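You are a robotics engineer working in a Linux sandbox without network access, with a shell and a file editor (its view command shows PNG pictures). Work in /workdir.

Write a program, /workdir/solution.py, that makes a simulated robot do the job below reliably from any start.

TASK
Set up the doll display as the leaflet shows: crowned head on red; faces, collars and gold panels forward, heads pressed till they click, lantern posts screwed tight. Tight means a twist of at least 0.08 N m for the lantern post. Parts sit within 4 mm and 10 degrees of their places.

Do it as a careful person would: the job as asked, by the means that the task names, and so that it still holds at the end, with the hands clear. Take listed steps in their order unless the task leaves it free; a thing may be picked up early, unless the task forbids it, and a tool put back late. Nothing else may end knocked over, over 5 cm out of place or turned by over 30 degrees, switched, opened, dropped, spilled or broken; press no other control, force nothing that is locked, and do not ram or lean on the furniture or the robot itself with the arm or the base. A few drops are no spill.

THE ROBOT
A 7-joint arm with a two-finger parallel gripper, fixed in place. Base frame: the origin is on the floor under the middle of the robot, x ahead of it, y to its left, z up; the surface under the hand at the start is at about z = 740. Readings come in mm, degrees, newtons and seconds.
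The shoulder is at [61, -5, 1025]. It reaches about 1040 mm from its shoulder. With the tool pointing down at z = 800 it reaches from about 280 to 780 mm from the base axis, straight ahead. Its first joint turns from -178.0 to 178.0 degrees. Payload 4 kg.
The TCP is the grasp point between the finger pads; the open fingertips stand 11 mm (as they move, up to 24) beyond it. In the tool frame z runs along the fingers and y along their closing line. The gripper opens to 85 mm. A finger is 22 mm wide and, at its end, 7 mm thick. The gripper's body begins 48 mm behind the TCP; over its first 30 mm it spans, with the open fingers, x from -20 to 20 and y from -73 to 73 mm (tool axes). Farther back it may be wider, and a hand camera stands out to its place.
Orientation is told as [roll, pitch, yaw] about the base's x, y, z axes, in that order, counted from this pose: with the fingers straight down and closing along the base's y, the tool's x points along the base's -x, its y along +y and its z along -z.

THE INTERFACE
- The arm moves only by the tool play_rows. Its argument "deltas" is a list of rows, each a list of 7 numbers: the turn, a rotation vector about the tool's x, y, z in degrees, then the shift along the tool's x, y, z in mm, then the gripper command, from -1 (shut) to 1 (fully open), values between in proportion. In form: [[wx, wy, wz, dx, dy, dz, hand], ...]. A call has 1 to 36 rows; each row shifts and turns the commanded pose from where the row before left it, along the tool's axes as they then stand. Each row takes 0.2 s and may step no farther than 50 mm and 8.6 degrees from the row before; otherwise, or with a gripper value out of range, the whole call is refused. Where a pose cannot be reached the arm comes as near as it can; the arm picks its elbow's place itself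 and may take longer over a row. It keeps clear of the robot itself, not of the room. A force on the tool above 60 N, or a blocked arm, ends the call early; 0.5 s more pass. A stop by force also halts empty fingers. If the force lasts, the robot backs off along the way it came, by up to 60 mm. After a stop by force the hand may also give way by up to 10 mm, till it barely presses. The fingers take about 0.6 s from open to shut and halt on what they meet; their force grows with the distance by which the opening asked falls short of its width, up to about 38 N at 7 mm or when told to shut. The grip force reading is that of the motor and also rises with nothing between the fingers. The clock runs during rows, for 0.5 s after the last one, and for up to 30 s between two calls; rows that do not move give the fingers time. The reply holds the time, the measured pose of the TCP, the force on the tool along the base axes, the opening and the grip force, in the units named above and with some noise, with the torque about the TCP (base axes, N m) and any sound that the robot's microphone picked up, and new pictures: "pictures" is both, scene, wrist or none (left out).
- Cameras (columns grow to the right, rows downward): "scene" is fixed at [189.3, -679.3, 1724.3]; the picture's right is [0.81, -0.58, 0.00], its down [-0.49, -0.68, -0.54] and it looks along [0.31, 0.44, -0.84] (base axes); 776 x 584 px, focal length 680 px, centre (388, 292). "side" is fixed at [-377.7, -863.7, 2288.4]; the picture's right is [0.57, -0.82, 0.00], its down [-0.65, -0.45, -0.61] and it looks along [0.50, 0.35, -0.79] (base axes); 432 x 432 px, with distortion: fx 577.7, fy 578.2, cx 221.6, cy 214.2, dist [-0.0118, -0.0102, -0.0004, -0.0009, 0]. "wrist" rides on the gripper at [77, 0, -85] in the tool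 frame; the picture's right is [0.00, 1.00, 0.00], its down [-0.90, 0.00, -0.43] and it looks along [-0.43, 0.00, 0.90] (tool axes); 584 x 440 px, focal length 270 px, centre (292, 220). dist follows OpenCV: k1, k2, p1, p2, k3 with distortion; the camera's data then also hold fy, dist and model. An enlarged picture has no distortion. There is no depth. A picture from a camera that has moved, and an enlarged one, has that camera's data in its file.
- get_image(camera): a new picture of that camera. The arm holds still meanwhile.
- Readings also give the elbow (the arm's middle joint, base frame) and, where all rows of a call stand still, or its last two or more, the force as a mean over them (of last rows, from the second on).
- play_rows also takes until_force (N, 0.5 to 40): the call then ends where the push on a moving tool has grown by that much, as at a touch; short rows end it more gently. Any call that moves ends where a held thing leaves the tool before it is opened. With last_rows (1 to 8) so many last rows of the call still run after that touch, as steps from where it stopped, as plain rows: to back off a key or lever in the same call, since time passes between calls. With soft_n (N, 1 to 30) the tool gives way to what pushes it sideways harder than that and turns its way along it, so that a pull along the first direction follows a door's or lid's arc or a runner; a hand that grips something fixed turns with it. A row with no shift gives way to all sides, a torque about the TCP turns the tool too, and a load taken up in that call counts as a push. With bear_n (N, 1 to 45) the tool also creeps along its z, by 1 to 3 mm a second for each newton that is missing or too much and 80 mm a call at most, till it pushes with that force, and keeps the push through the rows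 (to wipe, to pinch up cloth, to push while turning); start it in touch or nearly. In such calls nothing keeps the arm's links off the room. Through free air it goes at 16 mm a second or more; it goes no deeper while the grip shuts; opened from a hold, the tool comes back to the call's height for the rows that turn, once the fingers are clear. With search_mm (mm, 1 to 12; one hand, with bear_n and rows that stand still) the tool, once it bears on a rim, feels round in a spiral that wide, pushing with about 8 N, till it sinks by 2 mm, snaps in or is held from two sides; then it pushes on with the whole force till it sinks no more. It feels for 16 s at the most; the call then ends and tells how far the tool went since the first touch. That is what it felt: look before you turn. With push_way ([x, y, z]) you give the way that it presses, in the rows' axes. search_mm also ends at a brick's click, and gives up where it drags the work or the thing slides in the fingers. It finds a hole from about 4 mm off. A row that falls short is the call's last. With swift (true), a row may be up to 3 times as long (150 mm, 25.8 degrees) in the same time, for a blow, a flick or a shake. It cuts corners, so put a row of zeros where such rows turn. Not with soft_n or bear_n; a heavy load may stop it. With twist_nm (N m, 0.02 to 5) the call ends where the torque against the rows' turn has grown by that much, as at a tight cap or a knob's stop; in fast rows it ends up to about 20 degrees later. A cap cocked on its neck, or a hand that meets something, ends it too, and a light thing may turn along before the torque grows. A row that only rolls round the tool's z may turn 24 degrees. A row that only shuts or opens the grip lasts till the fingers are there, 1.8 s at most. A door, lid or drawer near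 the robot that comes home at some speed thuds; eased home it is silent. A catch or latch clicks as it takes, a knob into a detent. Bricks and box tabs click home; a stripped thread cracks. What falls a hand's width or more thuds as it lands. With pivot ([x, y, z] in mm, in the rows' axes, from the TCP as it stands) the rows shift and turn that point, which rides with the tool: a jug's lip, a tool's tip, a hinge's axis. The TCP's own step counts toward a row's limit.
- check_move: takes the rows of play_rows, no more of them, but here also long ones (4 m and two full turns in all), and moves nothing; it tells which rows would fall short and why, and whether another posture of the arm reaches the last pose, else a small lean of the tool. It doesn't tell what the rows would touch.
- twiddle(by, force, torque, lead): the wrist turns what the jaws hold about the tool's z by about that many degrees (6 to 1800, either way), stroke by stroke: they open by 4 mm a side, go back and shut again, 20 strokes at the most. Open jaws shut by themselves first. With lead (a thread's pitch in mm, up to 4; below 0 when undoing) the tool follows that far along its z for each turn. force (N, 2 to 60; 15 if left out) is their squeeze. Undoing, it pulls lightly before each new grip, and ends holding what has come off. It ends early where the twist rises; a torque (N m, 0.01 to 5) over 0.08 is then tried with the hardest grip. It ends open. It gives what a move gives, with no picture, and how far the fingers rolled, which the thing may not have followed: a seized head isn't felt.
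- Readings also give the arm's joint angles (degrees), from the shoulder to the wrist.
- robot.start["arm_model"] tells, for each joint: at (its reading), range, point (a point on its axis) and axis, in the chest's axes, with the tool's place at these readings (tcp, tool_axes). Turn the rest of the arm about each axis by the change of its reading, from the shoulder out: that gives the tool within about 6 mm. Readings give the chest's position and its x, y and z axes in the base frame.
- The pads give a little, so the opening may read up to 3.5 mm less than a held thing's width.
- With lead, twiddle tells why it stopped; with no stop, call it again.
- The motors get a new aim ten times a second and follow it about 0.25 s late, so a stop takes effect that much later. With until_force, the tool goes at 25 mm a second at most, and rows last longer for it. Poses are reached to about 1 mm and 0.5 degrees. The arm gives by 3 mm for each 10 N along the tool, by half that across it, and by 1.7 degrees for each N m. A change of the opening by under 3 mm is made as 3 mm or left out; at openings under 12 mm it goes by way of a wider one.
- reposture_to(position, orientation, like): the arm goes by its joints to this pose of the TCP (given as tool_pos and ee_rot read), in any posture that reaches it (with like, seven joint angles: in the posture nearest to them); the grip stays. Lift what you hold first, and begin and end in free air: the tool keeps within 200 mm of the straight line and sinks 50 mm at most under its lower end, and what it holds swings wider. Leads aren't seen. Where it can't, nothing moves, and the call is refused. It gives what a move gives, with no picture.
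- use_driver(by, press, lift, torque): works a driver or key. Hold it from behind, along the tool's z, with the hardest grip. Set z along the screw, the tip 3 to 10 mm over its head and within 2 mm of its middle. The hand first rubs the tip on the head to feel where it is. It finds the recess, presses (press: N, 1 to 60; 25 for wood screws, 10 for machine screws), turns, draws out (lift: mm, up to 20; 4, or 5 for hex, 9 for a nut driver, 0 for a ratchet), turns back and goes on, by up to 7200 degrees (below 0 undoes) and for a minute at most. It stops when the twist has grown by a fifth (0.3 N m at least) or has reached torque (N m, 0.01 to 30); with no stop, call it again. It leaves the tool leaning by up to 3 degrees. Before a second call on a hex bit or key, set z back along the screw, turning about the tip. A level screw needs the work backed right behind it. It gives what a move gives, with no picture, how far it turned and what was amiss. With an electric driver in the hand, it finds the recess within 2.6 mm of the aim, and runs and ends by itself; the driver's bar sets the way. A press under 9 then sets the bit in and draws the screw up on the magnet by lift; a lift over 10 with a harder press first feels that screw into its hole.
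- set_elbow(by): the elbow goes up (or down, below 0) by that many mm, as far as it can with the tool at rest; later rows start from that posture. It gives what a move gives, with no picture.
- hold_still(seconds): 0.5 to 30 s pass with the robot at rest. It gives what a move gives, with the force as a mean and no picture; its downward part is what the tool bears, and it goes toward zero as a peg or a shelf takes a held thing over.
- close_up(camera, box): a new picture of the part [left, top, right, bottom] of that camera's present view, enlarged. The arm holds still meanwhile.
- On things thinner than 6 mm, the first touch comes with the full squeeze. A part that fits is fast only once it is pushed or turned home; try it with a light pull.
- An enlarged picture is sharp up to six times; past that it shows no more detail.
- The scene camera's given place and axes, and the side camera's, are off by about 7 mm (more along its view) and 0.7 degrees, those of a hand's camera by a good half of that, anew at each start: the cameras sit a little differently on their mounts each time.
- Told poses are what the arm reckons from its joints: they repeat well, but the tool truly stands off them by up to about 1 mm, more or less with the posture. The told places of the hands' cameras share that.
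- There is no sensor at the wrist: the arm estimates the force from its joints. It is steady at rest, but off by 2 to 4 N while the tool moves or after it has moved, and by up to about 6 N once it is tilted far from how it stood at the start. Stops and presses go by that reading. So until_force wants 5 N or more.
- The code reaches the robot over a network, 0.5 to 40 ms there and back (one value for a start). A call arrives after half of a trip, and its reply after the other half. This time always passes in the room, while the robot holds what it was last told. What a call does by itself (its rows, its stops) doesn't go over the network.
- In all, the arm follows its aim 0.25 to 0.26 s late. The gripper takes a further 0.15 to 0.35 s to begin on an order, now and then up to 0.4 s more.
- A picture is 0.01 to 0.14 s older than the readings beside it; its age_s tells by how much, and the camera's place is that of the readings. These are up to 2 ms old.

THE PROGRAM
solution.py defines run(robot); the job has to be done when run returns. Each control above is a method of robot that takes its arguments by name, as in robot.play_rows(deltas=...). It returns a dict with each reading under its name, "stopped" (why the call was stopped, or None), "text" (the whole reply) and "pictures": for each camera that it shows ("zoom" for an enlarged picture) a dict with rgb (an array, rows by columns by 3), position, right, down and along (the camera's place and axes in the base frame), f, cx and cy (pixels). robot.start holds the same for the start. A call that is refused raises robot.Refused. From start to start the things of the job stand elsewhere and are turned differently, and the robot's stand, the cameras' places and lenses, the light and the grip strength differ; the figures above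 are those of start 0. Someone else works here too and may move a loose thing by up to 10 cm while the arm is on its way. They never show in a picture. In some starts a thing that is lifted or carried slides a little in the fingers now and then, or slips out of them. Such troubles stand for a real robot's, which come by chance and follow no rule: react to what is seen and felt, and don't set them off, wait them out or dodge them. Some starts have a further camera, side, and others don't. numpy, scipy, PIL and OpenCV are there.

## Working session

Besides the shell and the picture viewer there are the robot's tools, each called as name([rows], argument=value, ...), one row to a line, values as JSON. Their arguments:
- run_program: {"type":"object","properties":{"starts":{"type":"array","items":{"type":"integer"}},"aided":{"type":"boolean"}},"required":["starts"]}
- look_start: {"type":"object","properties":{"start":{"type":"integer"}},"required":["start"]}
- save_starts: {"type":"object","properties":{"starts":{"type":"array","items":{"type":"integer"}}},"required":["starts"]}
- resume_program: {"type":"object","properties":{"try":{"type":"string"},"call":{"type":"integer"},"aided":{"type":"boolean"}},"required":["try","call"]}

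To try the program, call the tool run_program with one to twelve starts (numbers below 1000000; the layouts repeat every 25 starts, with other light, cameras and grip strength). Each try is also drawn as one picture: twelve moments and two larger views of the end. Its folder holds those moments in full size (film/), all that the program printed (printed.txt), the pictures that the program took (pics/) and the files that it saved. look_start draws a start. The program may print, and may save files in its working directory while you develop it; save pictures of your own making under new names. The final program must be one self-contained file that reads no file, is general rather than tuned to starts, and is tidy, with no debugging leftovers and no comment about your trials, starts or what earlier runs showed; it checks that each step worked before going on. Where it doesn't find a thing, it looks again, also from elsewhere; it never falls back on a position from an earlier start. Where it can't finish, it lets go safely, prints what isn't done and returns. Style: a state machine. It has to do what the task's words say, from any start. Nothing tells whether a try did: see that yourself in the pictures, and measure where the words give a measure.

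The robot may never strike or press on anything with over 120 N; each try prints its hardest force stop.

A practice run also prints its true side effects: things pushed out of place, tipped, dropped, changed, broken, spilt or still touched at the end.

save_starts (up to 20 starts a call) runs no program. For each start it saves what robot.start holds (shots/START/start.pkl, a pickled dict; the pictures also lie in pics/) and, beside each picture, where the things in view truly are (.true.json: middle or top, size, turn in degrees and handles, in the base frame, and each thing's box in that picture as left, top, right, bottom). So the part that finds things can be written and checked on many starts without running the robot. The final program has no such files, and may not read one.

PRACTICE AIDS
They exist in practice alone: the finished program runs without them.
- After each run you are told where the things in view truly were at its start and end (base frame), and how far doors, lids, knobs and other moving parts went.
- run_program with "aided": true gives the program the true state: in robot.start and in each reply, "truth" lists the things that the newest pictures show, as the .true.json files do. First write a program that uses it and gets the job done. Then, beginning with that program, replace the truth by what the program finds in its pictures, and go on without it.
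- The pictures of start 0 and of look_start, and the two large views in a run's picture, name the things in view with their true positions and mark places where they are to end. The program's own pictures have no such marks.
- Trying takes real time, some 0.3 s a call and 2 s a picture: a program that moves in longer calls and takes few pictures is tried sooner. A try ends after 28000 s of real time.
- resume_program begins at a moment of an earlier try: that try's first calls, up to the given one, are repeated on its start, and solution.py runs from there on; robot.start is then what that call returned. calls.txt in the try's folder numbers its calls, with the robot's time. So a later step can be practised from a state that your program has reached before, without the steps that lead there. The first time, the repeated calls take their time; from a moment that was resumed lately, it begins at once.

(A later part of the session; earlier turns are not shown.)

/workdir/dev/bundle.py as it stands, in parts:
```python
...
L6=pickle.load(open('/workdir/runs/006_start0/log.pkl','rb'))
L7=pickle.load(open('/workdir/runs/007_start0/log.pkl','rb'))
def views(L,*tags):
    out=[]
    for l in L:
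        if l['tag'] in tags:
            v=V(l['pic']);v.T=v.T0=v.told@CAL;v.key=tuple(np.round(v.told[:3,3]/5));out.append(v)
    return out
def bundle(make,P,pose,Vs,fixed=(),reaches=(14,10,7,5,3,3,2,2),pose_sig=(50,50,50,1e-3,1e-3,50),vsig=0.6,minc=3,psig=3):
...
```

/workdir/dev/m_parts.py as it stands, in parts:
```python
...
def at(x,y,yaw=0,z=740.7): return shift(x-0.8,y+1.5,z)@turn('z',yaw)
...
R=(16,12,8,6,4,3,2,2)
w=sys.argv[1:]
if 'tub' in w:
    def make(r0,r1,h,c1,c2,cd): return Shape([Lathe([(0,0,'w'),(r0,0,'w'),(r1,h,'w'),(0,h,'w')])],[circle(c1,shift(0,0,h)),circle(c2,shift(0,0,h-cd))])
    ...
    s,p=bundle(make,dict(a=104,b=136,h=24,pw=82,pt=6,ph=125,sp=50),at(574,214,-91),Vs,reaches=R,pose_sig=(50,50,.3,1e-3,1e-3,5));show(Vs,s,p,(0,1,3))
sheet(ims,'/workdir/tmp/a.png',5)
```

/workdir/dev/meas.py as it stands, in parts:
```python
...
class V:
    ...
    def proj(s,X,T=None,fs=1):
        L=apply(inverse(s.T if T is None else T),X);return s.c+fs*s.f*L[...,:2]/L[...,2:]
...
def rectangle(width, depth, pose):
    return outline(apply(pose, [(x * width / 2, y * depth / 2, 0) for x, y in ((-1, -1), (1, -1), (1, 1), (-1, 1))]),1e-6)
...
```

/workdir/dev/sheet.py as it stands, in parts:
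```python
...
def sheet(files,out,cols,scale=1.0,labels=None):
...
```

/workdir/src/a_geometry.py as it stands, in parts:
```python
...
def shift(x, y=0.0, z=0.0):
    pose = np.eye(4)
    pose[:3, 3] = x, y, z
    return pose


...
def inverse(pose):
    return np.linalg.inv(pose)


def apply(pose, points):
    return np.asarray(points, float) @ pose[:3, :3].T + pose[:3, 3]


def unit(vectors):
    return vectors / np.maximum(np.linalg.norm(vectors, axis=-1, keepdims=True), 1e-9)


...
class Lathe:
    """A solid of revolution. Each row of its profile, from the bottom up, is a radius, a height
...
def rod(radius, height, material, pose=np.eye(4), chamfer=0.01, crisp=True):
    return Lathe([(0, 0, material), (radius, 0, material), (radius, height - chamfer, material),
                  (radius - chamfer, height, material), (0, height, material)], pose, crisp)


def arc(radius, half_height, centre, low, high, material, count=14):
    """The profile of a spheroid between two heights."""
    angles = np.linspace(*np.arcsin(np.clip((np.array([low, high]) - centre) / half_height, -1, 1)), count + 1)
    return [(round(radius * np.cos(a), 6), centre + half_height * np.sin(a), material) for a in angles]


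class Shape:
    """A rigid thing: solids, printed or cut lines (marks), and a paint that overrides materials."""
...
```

View /workdir/tmp/a.png

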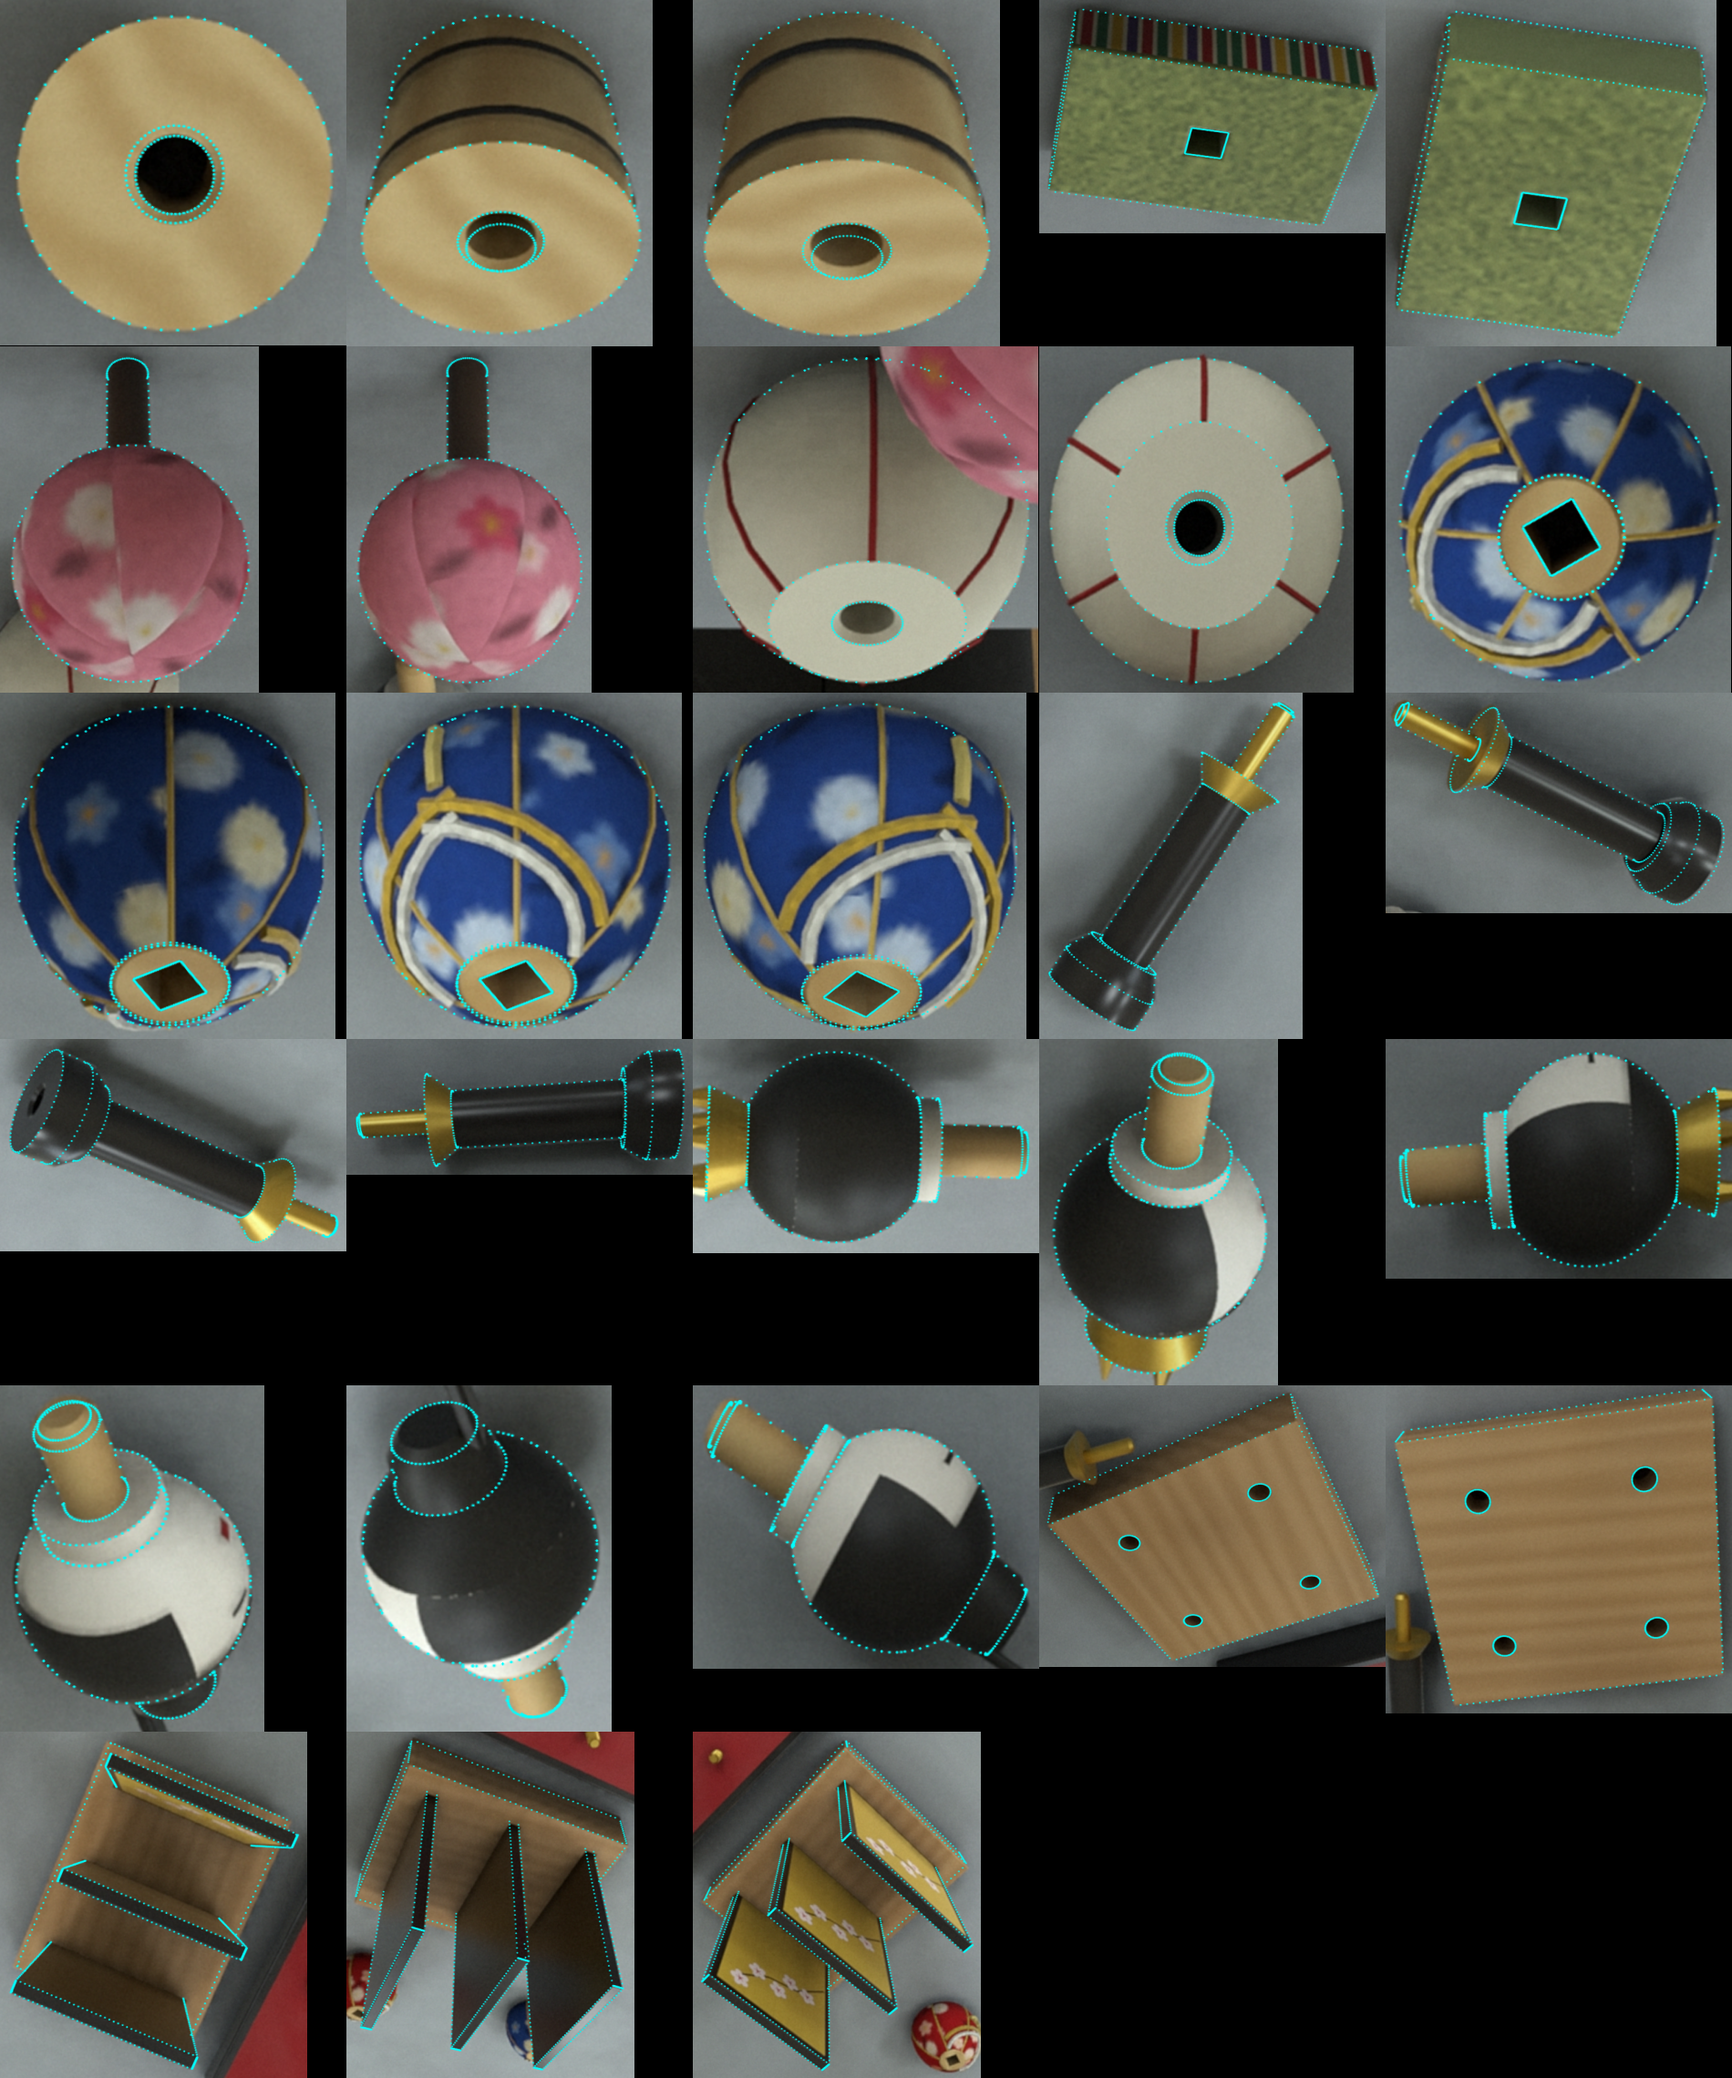

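```bash
cd /workdir
cat > dev/m_tex.py <<'E'
import sys
sys.argv=['x']
src=open('/workdir/dev/m_parts.py').read().replace("sheet(ims,'/workdir/tmp/a.png',5)","")
exec(src)
def unwrap(Vs,pose,prof,zs):
    az=np.radians(np.arange(-180,180,0.5));A,Z=np.meshgrid(az,zs);r=prof(Z);dr=(prof(Z+.01)-prof(Z-.01))/.02
    X=np.stack([r*np.sin(A),-r*np.cos(A),Z],-1);N=unit(np.stack([np.sin(A),-np.cos(A),-dr],-1))
    out=np.zeros(X.shape);best=np.zeros(A.shape)
    for v in Vs:
        W=apply(pose,X);f=np.sum((N@pose[:3,:3].T)*unit(v.T[:3,3]-W),-1);u=v.proj(W).astype(np.float32)
        c=cv2.remap(v.rgb,u[...,0],u[...,1],cv2.INTER_LINEAR);m=f>best;out[m]=c[m];best[m]=f[m]
    im=out[:,:,::-1].astype(np.uint8).copy()
    for a in range(-180,180,30): cv2.line(im,((a+180)*2,0),((a+180)*2,6),(0,255,255));cv2.putText(im,str(a),((a+180)*2,16),0,0.35,(0,255,255))
    for z in range(0,45,5):
        j=int(np.argmin(abs(zs-z)));cv2.line(im,(0,j),(720,j),(0,160,0));cv2.putText(im,str(z),(0,j),0,0.35,(0,255,255))
    return im
out=[]
for n in ('crown','cap','blue'):
    w=[n];exec(src[src.index("if 'tub'"):].replace("w=sys.argv[1:]",""))
    if n!='blue': out.append(unwrap(Vs,p,lambda z:np.sqrt(np.maximum(14.7**2-(z-15.8)**2,.01)),np.arange(30.4,1,-0.125)))
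    else: out.append(unwrap(Vs,p,lambda z:25.9*np.sqrt(np.maximum(1-((z-14)/np.where(z>14,31,23))**2,.01)),np.arange(43,0,-0.16)))
    if n=='cap':
        v=Vs[-1]
        for nm,a,b in (('tail tip',(1012-584,336),(1686-1314,516-330)),('tail root',(947-584,293),(1622-1314,513-330))):
            v2=Vs[3];b=np.array(b)/0.75
            d1,d2=v.ray(*a),v2.ray(*b);t=np.linalg.lstsq(np.c_[d1,-d2],v2.T[:3,3]-v.T[:3,3],rcond=None)[0];print(nm,apply(inverse(p),v.T[:3,3]+t[0]*d1),apply(inverse(p),v2.T[:3,3]+t[1]*d2))
Vs=views(L7,'red')+views(L6,'body')[1:]
def make(r,hu,hl,c,h,tr,hw,hb): return Shape([Lathe([(0,0,'w')]+arc(r,hl,c,0,c,'p',5)[:-1]+arc(r,hu,c,c,hb,'p')+[(0,hb,'w')]),rod(tr,h-hb+1,'w',shift(0,0,hb-1))],[rectangle(hw,hw,shift(0,0,h))])
s,p=bundle(make,dict(r=26,hu=31,hl=23,c=14,h=43,tr=9.3,hw=8.6,hb=42.5),at(612,368,-112),Vs,reaches=R,pose_sig=(50,50,.3,1e-3,1e-3,5))
out.append(unwrap(Vs,p,lambda z:25.9*np.sqrt(np.maximum(1-((z-14)/np.where(z>14,31,23))**2,.01)),np.arange(43,0,-0.16)))
sheet(out,'/workdir/tmp/a.png',2,1.2)
E
python3 dev/m_tex.py | grep -v '^ *\['
```

```text
{'r': 14.67, 'hh': 14.93, 'c': 15.63, 'rn': 8.0, 'hn': 3.16, 'rp': 3.97, 'lp': 13.79, 'r1': 6.23, 'r2': 8.74, 'h1': 29.09, 'h2': 35.17}
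pose [423.05  41.69 754.55] yaw 94.41 lean 88.53 med res 0.35 offs [0.21 0.16 0.09]
tail tip [-27.17 -34.53  32.06] [-27.68 -38.61  32.53]
tail root [-16.21 -26.54  20.02] [-16.24 -27.02  20.06]
{'r': 14.62, 'hh': 14.83, 'c': 16.02, 'rn': 7.89, 'hn': 3.68, 'rp': 4.03, 'lp': 12.74, 'r1': 7.03, 'r2': 5.33, 'h1': 29.02, 'h2': 35.91}
pose [ 436.18 -455.74  755.01] yaw -122.48 lean 91.56 med res 0.43 offs [0.27 0.32 0.14]
tail tip [-1.37 -4.78 52.39] [-1.37 -4.78 52.37]
tail root [-0.57 -5.02 35.12] [-0.7  -4.98 36.28]
{'r': 25.82, 'hu': 30.91, 'hl': 23.1, 'c': 13.92, 'h': 43.46, 'tr': 9.33, 'hw': 8.53, 'hb': 43.91}
pose [460.68 369.76 740.5 ] yaw -107.51 lean 0.0 med res 0.38 offs [0.33 0.34 0.27]
tail tip [  4.36 -12.44 136.7 ] [ 36.02 -31.64 121.61]
tail root [-1.94 -0.77 80.33] [ 14.42 -19.12  72.08]
{'r': 25.81, 'hu': 32.35, 'hl': 21.52, 'c': 13.36, 'h': 43.5, 'tr': 8.71, 'hw': 8.54, 'hb': 43.46}
pose [611.26 368.64 740.59] yaw -112.04 lean 0.0 med res 0.33 offs [0.22 0.08 0.14]
```

View /workdir/tmp/a.png

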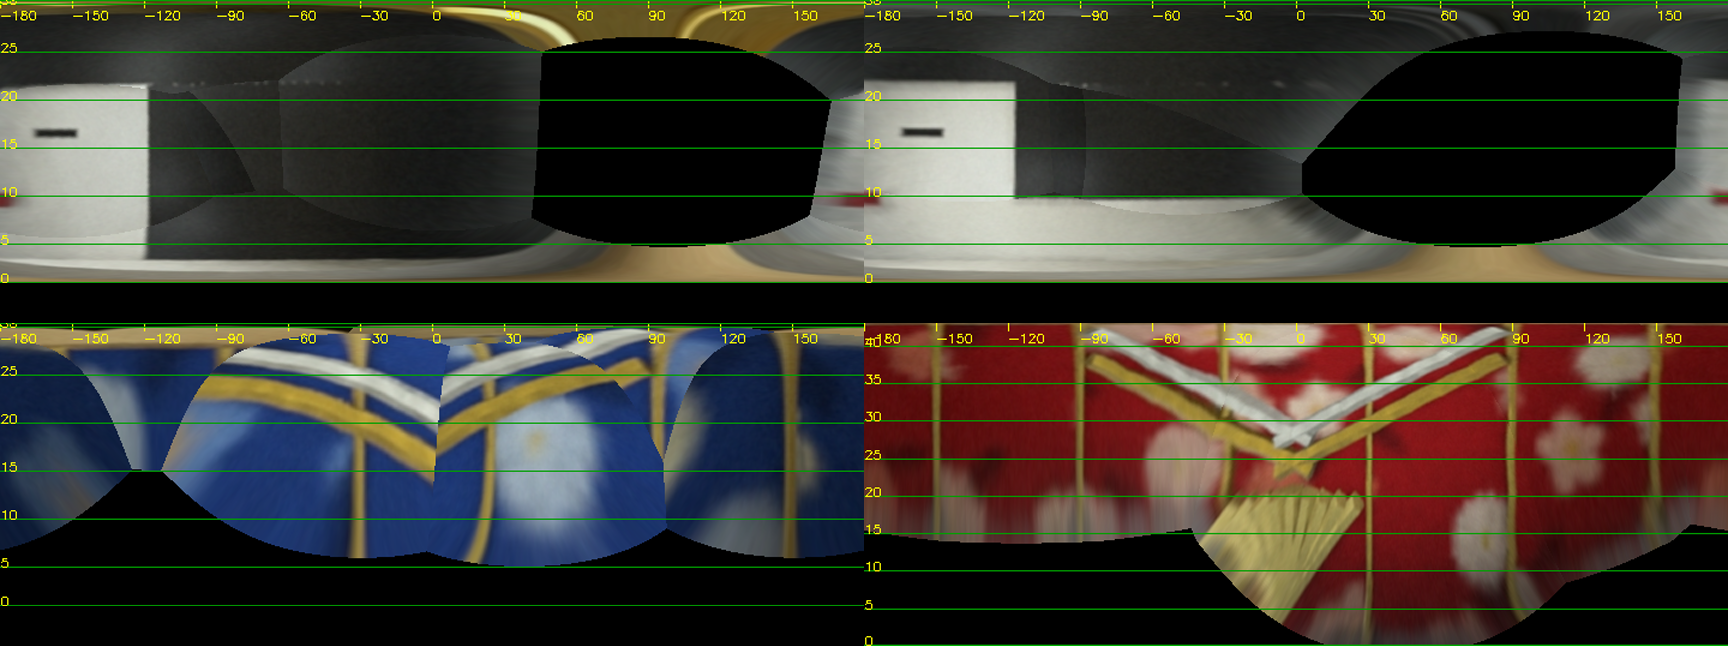

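```bash
cd /workdir; ls; wc -l src/* dev/*
```

```text
dev
pics
runs
shots
solution.py
src
start0
tmp
  256 src/a_geometry.py
   67 dev/arm1.py
   40 dev/bundle.py
   27 dev/cal0.py
   23 dev/e1.py
   26 dev/e2.py
   28 dev/e3.py
   30 dev/kin0.py
   18 dev/leaf.py
   50 dev/lib0.py
   52 dev/m_parts.py
   16 dev/m_plinth.py
   31 dev/m_tex.py
   46 dev/meas.py
   13 dev/sheet.py
   12 dev/util.py
  735 total
```

```bash
cd /workdir; cat src/a_geometry.py; cat dev/arm1.py; cat dev/util.py dev/sheet.py
```

```text
"""Sets up the doll display as the leaflet shows.

All parts are found by fitting their models to pictures of the hand camera.
Lengths are in mm and angles in degrees; a pose is a 4 x 4 matrix in the base frame.
"""
from dataclasses import dataclass, field

import cv2
import numpy as np
from scipy import ndimage
from scipy.optimize import least_squares
from scipy.spatial.transform import Rotation

TABLE_Z = 740.0
UP = np.array([0.0, 0.0, 1.0])


# ---------------------------------------------------------------------------- poses

def turn(axis, degrees):
    """The pose that turns about a coordinate axis."""
    c, s = np.cos(np.radians(degrees)), np.sin(np.radians(degrees))
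    i, j = {"x": (1, 2), "y": (2, 0), "z": (0, 1)}[axis]
    pose = np.eye(4)
    pose[i, i], pose[i, j], pose[j, i], pose[j, j] = c, -s, s, c
    return pose


def shift(x, y=0.0, z=0.0):
    pose = np.eye(4)
    pose[:3, 3] = x, y, z
    return pose


def motion(step):
    """The pose of a shift (step[:3]) and a rotation vector (step[3:])."""
    pose = shift(*step[:3])
    pose[:3, :3] = Rotation.from_rotvec(step[3:], degrees=True).as_matrix()
    return pose


def nudged(pose, step):
    """The pose shifted along, and turned in place about, the base axes."""
    out = pose.copy()
    out[:3, :3] = motion(step)[:3, :3] @ pose[:3, :3]
    out[:3, 3] += step[:3]
    return out


def difference(pose, origin):
    """The step with which nudged() takes origin to pose."""
    rotation = Rotation.from_matrix(pose[:3, :3] @ origin[:3, :3].T)
    return np.r_[pose[:3, 3] - origin[:3, 3], rotation.as_rotvec(degrees=True)]


def inverse(pose):
    return np.linalg.inv(pose)


def apply(pose, points):
    return np.asarray(points, float) @ pose[:3, :3].T + pose[:3, 3]


def unit(vectors):
    return vectors / np.maximum(np.linalg.norm(vectors, axis=-1, keepdims=True), 1e-9)


def angle_between(a, b):
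    return np.degrees(np.arccos(np.clip(unit(a) @ unit(b), -1, 1)))


def heading(vector):
    return np.degrees(np.arctan2(vector[1], vector[0]))


def lean(pose):
    return angle_between(pose[:3, 2], UP)


def wrap(degrees, period=360.0):
    return (degrees + period / 2) % period - period / 2


# ---------------------------------------------------------------------------- solids

def outline(corners, spacing=2.0, closed=True):
    """Points along a polygon, clear of its corners, and their tangents."""
    corners = np.asarray(corners, float)
    ends = np.roll(corners, -1, axis=0)
    points, tangents = [], []
    for a, b in list(zip(corners, ends))[:None if closed else -1]:
        count = int(np.clip(np.linalg.norm(b - a) / spacing, 5, 40))
        points.append(a + np.outer(np.arange(1, count + 1) / (count + 1), b - a))
        tangents.append(np.tile(unit(b - a), (count, 1)))
    return np.vstack(points), np.vstack(tangents)


def rectangle(width, depth, pose):
    return outline(apply(pose, [(x * width / 2, y * depth / 2, 0) for x, y in ((-1, -1), (1, -1), (1, 1), (-1, 1))]))


def circle(radius, pose):
    angles = np.linspace(0, 2 * np.pi, int(np.clip(4 * radius, 24, 60)), endpoint=False)
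    spokes = np.c_[np.cos(angles), np.sin(angles), 0 * angles]
    return apply(pose, radius * spokes), np.cross(UP, spokes) @ pose[:3, :3].T


class Box:
    """A block that stands on the origin of its pose."""

    def __init__(self, size, material, pose=np.eye(4), crisp=True):
        self.half = np.asarray(size, float) / 2
        self.material, self.crisp = material, crisp
        self.pose = pose @ shift(0, 0, self.half[2])
        self.local = inverse(self.pose)
        self.centre, self.radius = self.pose[:3, 3], np.linalg.norm(self.half)

    def contains(self, points):
        return (np.abs(apply(self.local, points)) < self.half - 0.3).all(axis=-1)

    def surface(self, spacing):
        """Rows of point, normal and area; and the material of each row."""
        rows = []
        for k in range(3):
            i, j = (k + 1) % 3, (k + 2) % 3
            counts = np.ceil(2 * self.half / spacing).astype(int)
            u, v = np.meshgrid(*[((np.arange(counts[n]) + 0.5) / counts[n] * 2 - 1) * self.half[n] for n in (i, j)])
            for side in (-1, 1):
                face = np.zeros((u.size, 7))
                face[:, i], face[:, j], face[:, k], face[:, 3 + k] = u.ravel(), v.ravel(), side * self.half[k], side
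                face[:, 6] = 4 * self.half[i] * self.half[j] / u.size
                rows.append(face)
        rows = np.vstack(rows)
        rows[:, :3], rows[:, 3:6] = apply(self.pose, rows[:, :3]), rows[:, 3:6] @ self.pose[:3, :3].T
        return rows, [self.material] * len(rows)

    def edges(self, eye):
        x, y, z = self.half
        lines = [rectangle(2 * x, 2 * y, self.pose @ shift(0, 0, h)) for h in (-z, z)]
        return lines + [outline(apply(self.pose, [(i, j, -z), (i, j, z)]), closed=False) for i in (-x, x) for j in (-y, y)]


class Lathe:
    """A solid of revolution. Each row of its profile, from the bottom up, is a radius, a height
    and the material of the band that begins there."""

    def __init__(self, profile, pose=np.eye(4), crisp=True):
        self.corners = np.array([row[:2] for row in profile], float)
        self.materials = [row[2] for row in profile[:-1]]
        self.pose, self.local, self.crisp = pose, inverse(pose), crisp
        along = unit(np.diff(self.corners, axis=0))
        self.normals = np.c_[along[:, 1], -along[:, 0]]
        low, high = self.corners[:, 1].min(), self.corners[:, 1].max()
        self.centre = apply(pose, [0, 0, (low + high) / 2])
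        self.radius = np.hypot(self.corners[:, 0].max(), (high - low) / 2)
        self.rim = self.bands(2.0)

    def contains(self, points):
        local = apply(self.local, points)
        return np.hypot(local[..., 0], local[..., 1]) + 0.3 < np.interp(
            local[..., 2], self.corners[:, 1] + np.linspace(0.3, -0.3, len(self.corners)) * (self.corners[:, 0] == 0),
            self.corners[:, 0], left=0, right=0)

    def bands(self, spacing):
        """Rows of radius, height, normal (two columns), length and band along the profile."""
        rows = []
        for k, (a, b) in enumerate(zip(self.corners, self.corners[1:])):
            length = np.linalg.norm(b - a)
            count = int(np.ceil(length / spacing))
            rows += [[*(a + (b - a) * (n + 0.5) / count), *self.normals[k], length / count, k] for n in range(count)]
        return np.array(rows)

    def surface(self, spacing):
        rows, materials = [], []
        for r, z, out, up, length, band in self.bands(spacing):
            count = int(np.ceil(2 * np.pi * r / spacing))
            angles = (np.arange(count) + z) * 2 * np.pi / count
            c, s, one = np.cos(angles), np.sin(angles), np.ones(count)
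            rows.append(np.c_[r * c, r * s, z * one, out * c, out * s, up * one, 2 * np.pi * r * length / count * one])
            materials += [self.materials[int(band)]] * count
        rows = np.vstack(rows)
        rows[:, :3], rows[:, 3:6] = apply(self.pose, rows[:, :3]), rows[:, 3:6] @ self.pose[:3, :3].T
        return rows, materials

    def edges(self, eye):
        """The sharp rings, and the limb as it is seen from the eye."""
        sharp = np.sum(self.normals[1:] * self.normals[:-1], axis=1) < 0.9
        lines = [circle(r, self.pose @ shift(0, 0, z)) for r, z in self.corners[1:-1][sharp]]
        eye = apply(self.local, eye)
        angles = np.linspace(0, 2 * np.pi, 61)[:, None]
        r, z, out, up = self.rim[:, :4].T
        c, s, one = np.cos(angles), np.sin(angles), np.ones_like(angles)
        grid = np.stack([r * c, r * s, z * one, out * c, out * s, up * one], axis=-1)
        facing = np.sum(grid[..., 3:] * (eye - grid[..., :3]), axis=-1)
        smooth = np.sum(self.rim[1:, 2:4] * self.rim[:-1, 2:4], axis=1) >= 0.9
        for a, b, allowed in ((np.s_[:-1], np.s_[1:], True), (np.s_[:, :-1], np.s_[:, 1:], smooth)):
            crossing = (facing[a] * facing[b] < 0) & allowed
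            share = (facing[a][crossing] / (facing[a] - facing[b])[crossing])[:, None]
            limb = grid[a][crossing] * (1 - share) + grid[b][crossing] * share
            tangents = unit(np.cross(limb[:, 3:], eye - limb[:, :3]))
            lines.append((apply(self.pose, limb[:, :3]), tangents @ self.pose[:3, :3].T))
        return lines


def rod(radius, height, material, pose=np.eye(4), chamfer=0.01, crisp=True):
    return Lathe([(0, 0, material), (radius, 0, material), (radius, height - chamfer, material),
                  (radius - chamfer, height, material), (0, height, material)], pose, crisp)


def arc(radius, half_height, centre, low, high, material, count=14):
    """The profile of a spheroid between two heights."""
    angles = np.linspace(*np.arcsin(np.clip((np.array([low, high]) - centre) / half_height, -1, 1)), count + 1)
    return [(round(radius * np.cos(a), 6), centre + half_height * np.sin(a), material) for a in angles]


class Shape:
    """A rigid thing: solids, printed or cut lines (marks), and a paint that overrides materials."""

    def __init__(self, solids, marks=(), paint=None):
        self.solids, self.marks, self.paint = solids, list(marks), paint
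        self.sampled = {}

    def hides(self, points, eye):
        """Which points have this shape between them and the eye (all in the shape's frame)."""
        hidden = np.zeros(len(points), bool)
        rays, lengths = unit(eye - points), np.linalg.norm(eye - points, axis=1)
        for solid in self.solids:
            nearest = np.sum((solid.centre - points) * rays, axis=1)
            miss = np.linalg.norm(points + nearest[:, None] * rays - solid.centre, axis=1)
            near = ~hidden & (miss < solid.radius) & (nearest > -solid.radius)
            if near.any():
                first = np.maximum(nearest[near] - solid.radius, 0.8)
                last = np.minimum(nearest[near] + solid.radius, lengths[near])
                steps = first[:, None] + np.outer(last - first, np.linspace(0, 1, 40) ** 1.3)
                hidden[near] = solid.contains(points[near, None] + steps[..., None] * rays[near, None]).any(axis=1)
        return hidden

    def edges(self, eye):
        """The points and tangents of the edges that show from the eye."""
        lines = self.marks + [line for solid in self.solids if solid.crisp for line in solid.edges(eye)]
        points, tangents = (np.vstack(column) for column in zip(*lines))
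        shown = ~self.hides(points, eye)
        return points[shown], tangents[shown]

    def surface(self, spacing):
        """Points, normals, areas and materials of the outer surface."""
        if spacing not in self.sampled:
            patches = [solid.surface(spacing) for solid in self.solids]
            rows = np.vstack([patch[0] for patch in patches])
            materials = np.array(sum((patch[1] for patch in patches), []), object)
            outer = ~np.any([solid.contains(rows[:, :3] + 0.8 * rows[:, 3:6]) for solid in self.solids], axis=0)
            rows, materials = rows[outer], materials[outer]
            if self.paint:
                self.paint(*rows[:, :3].T, materials)
            self.sampled[spacing] = rows[:, :3], rows[:, 3:6], rows[:, 6], materials
        return self.sampled[spacing]
import time,pickle
SHOULDER = np.array([60.0, 0.0, 1024.7])
UPPER_ARM, FOREARM, WRIST = 420.8, 314.3, 309.5
FLIP = turn("y", 180)
CAMERA = shift(77, 0, -85) @ turn("y", -25.52) @ turn("z", 90)
def posture(pose):
    wrist = pose[:3, 3] - WRIST * pose[:3, 2] - SHOULDER
    span = np.linalg.norm(wrist)
    if not 265 < span < 731: return None
    q1 = heading(wrist)
    q4 = 180 - np.degrees(np.arccos((UPPER_ARM**2 + FOREARM**2 - span**2) / (2 * UPPER_ARM * FOREARM)))
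    q2 = angle_between(wrist, UP) - np.degrees(np.arccos((UPPER_ARM**2 + span**2 - FOREARM**2) / (2 * UPPER_ARM * span)))
    m = turn("y", -q2 - q4) @ turn("z", -q1) @ pose @ turn("z", 180)
    q5, q6, q7 = -heading(m[:2, 2]), angle_between(m[:3, 2], UP), -heading([-m[2, 0], m[2, 1]])
    return np.array([q1, q2, q4, q5, q6, q7])
def tool_pose(q):
    return (shift(*SHOULDER) @ turn("z", q[0]) @ turn("y", q[1]) @ shift(0, 0, UPPER_ARM) @ turn("y", q[2]) @ shift(0, 0, FOREARM)
            @ turn("z", -q[3]) @ turn("y", q[4]) @ turn("z", 180 - q[5]) @ shift(0, 0, WRIST))
def tool(p,yaw,tilt=0): return shift(*p)@turn('z',yaw)@turn('y',tilt)@FLIP
def viewing(X,dist,yaw,tilt,pitch=0):
    T=tool(X,yaw,tilt); C=T@CAMERA@turn('x',pitch)
    return nudged(T,np.r_[np.array(X)-dist*C[:3,2]-C[:3,3],0,0,0])
class Arm:
    def __init__(s,robot): s.r=robot;s.hand=1.0;s.take(robot.start);s.aim=s.pose;s.log=[]
    def take(s,r):
        s.last=r;s.pose=shift(*r['tool_pos']);s.pose[:3,:3]=Rotation.from_euler('xyz',r['ee_rot'],degrees=True).as_matrix()@FLIP[:3,:3];s.gap=r['finger_gap']
    def show(s,tag,r,target):
        print(tag,'t',r['clock'],'err',np.round(difference(s.pose,target),1),'F',r['contact_force'],'T',r['torque'],'gap',r['finger_gap'],r['grasp_force'],'q3',r['joint angles'][2],'STOP '+str(r['stopped']) if r['stopped'] else '',[ (k,v) for k,v in r.items() if k not in ('stopped','text','clock','tool_pos','ee_rot','contact_force','torque','finger_gap','grasp_force','joint angles','elbow','chest position','chest axes','pictures','truth',"joints allow a turn about the tool's z of")])
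    def follow(s,path,step=48,ang=8.4,still=0,tag='',sync=False,**kw):
        rows=[];at=s.pose if sync else s.aim
        for T in path:
            d=difference(T,at);n=max(1,int(np.ceil(max(np.linalg.norm(d[:3])/step,np.linalg.norm(d[3:])/ang))))
            for i in range(n):
                R=at[:3,:3];rows.append([*map(float,R.T@d[3:]/n),*map(float,R.T@d[:3]/n),s.hand]);at=nudged(at,d/n)
        rows+=[[0]*6+[s.hand]]*still
        for i in range(0,len(rows),36):
            r=s.r.play_rows(deltas=rows[i:i+36],**kw);s.take(r)
            if r['stopped']:break
        s.aim=s.pose if r['stopped'] or 'bear_n' in kw or 'soft_n' in kw else path[-1]
        if tag: s.show(tag,r,path[-1])
        return r
    def go(s,T,**kw): return s.follow([T],**kw)
    def grip(s,gap,tag='grip'): s.hand=-1+2*gap/85; return s.go(s.aim,tag=tag)
    def travel(s,T,lift=0,tag='travel'):
        def up(P): return motion(np.r_[0,0,0,0,0,0])@nudged(P,np.r_[(lambda w:Rotation.from_rotvec(lift*unit(np.cross(w,UP)),degrees=True).apply(w)-w)(P[:3,3]-WRIST*P[:3,2]-SHOULDER),0,0,0])
        a,b=posture(up(s.aim)),posture(up(T))
        q7=s.last['joint angles'][6]
        if abs(a[5]-q7)>180: a[5]+=360*np.sign(q7)
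        fine=[tool_pose(a+(b-a)*t) for t in np.linspace(0,1,200)]
        path=[fine[0]]
        for p,q in zip(fine,fine[1:]):
            d=difference(q,path[-1])
            if np.linalg.norm(d[:3])>48 or np.linalg.norm(d[3:])>8.4: path.append(p)
        return s.follow(path[0 if lift else 1:]+[up(T)]+([T] if lift else []),tag=tag)
    def snap(s,tag,X=None,rad=0):
        if X is None: p=s.r.get_image(camera='wrist')['pictures']['wrist']
        else:
            L=apply(inverse(s.pose@CAMERA),X);u,v=269.5*L[:2]/L[2]+[292,220];h=max(37,269.5*rad/L[2])
            p=s.r.close_up(camera='wrist',box=[int(x) for x in (max(0,u-h*4/3),max(0,v-h),min(584,u+h*4/3),min(440,v+h))])['pictures']['zoom']
        s.log.append(dict(tag=tag,pic=p,pose=s.pose,gap=s.gap,q=s.last['joint angles'],truth=s.last.get('truth')))
    def dump(s): pickle.dump(s.log,open('log.pkl','wb'))
def first(a):
    T=a.pose; T2=tool([T[0,3],T[1,3],1080],heading(T[:3,3]-SHOULDER)+180)
    if posture(T2) is None: T2=tool([500,0,1080],180)
    a.r.reposture_to
    r=a.r.reposture_to(position=[float(x) for x in T2[:3,3]],orientation=[float(x) for x in Rotation.from_matrix((T2@FLIP)[:3,:3]).as_euler('xyz',degrees=True)],like=[float(x) for x in np.insert(posture(T2),2,0)])
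    a.take(r);a.aim=T2;a.show('first',r,T2)
import json,cv2,numpy as np,sys,pickle,glob,os
sys.path.insert(0,'/workdir/dev')
from sheet import sheet
def load(f):
    f=f[:-4] if f.endswith('.png') else f
    p=json.load(open(f+'.json'))
    for k in ('position','right','down','along'): p[k]=np.array(p[k])
    p['rgb']=cv2.imread(f+'.png')[:,:,::-1].copy()
    return p
def truth(i):
    return json.load(open(f'/workdir/shots/{i%25}/pics/000_scene.true.json'))['things']
def save(f,rgb): cv2.imwrite(f,np.ascontiguousarray(rgb[:,:,::-1]))
import sys,cv2,numpy as np
def sheet(files,out,cols,scale=1.0,labels=None):
    ims=[cv2.imread(f) if isinstance(f,str) else f for f in files]
    ims=[cv2.resize(i,None,fx=scale,fy=scale,interpolation=cv2.INTER_AREA if scale<1 else cv2.INTER_CUBIC) for i in ims]
    h=max(i.shape[0] for i in ims);w=max(i.shape[1] for i in ims)
    rows=(len(ims)+cols-1)//cols
    S=np.zeros((rows*h,cols*w,3),np.uint8)
    for k,i in enumerate(ims):
        r,c=divmod(k,cols);S[r*h:r*h+i.shape[0],c*w:c*w+i.shape[1]]=i
        if labels: cv2.putText(S,str(labels[k]),(c*w+4,r*h+16),0,0.5,(0,255,255),1,cv2.LINE_AA)
    cv2.imwrite(out,S)
if __name__=='__main__':
    sheet(sys.argv[4:],sys.argv[1],int(sys.argv[2]),float(sys.argv[3]),[f.split('/')[-1][:-4] for f in sys.argv[4:]])
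```

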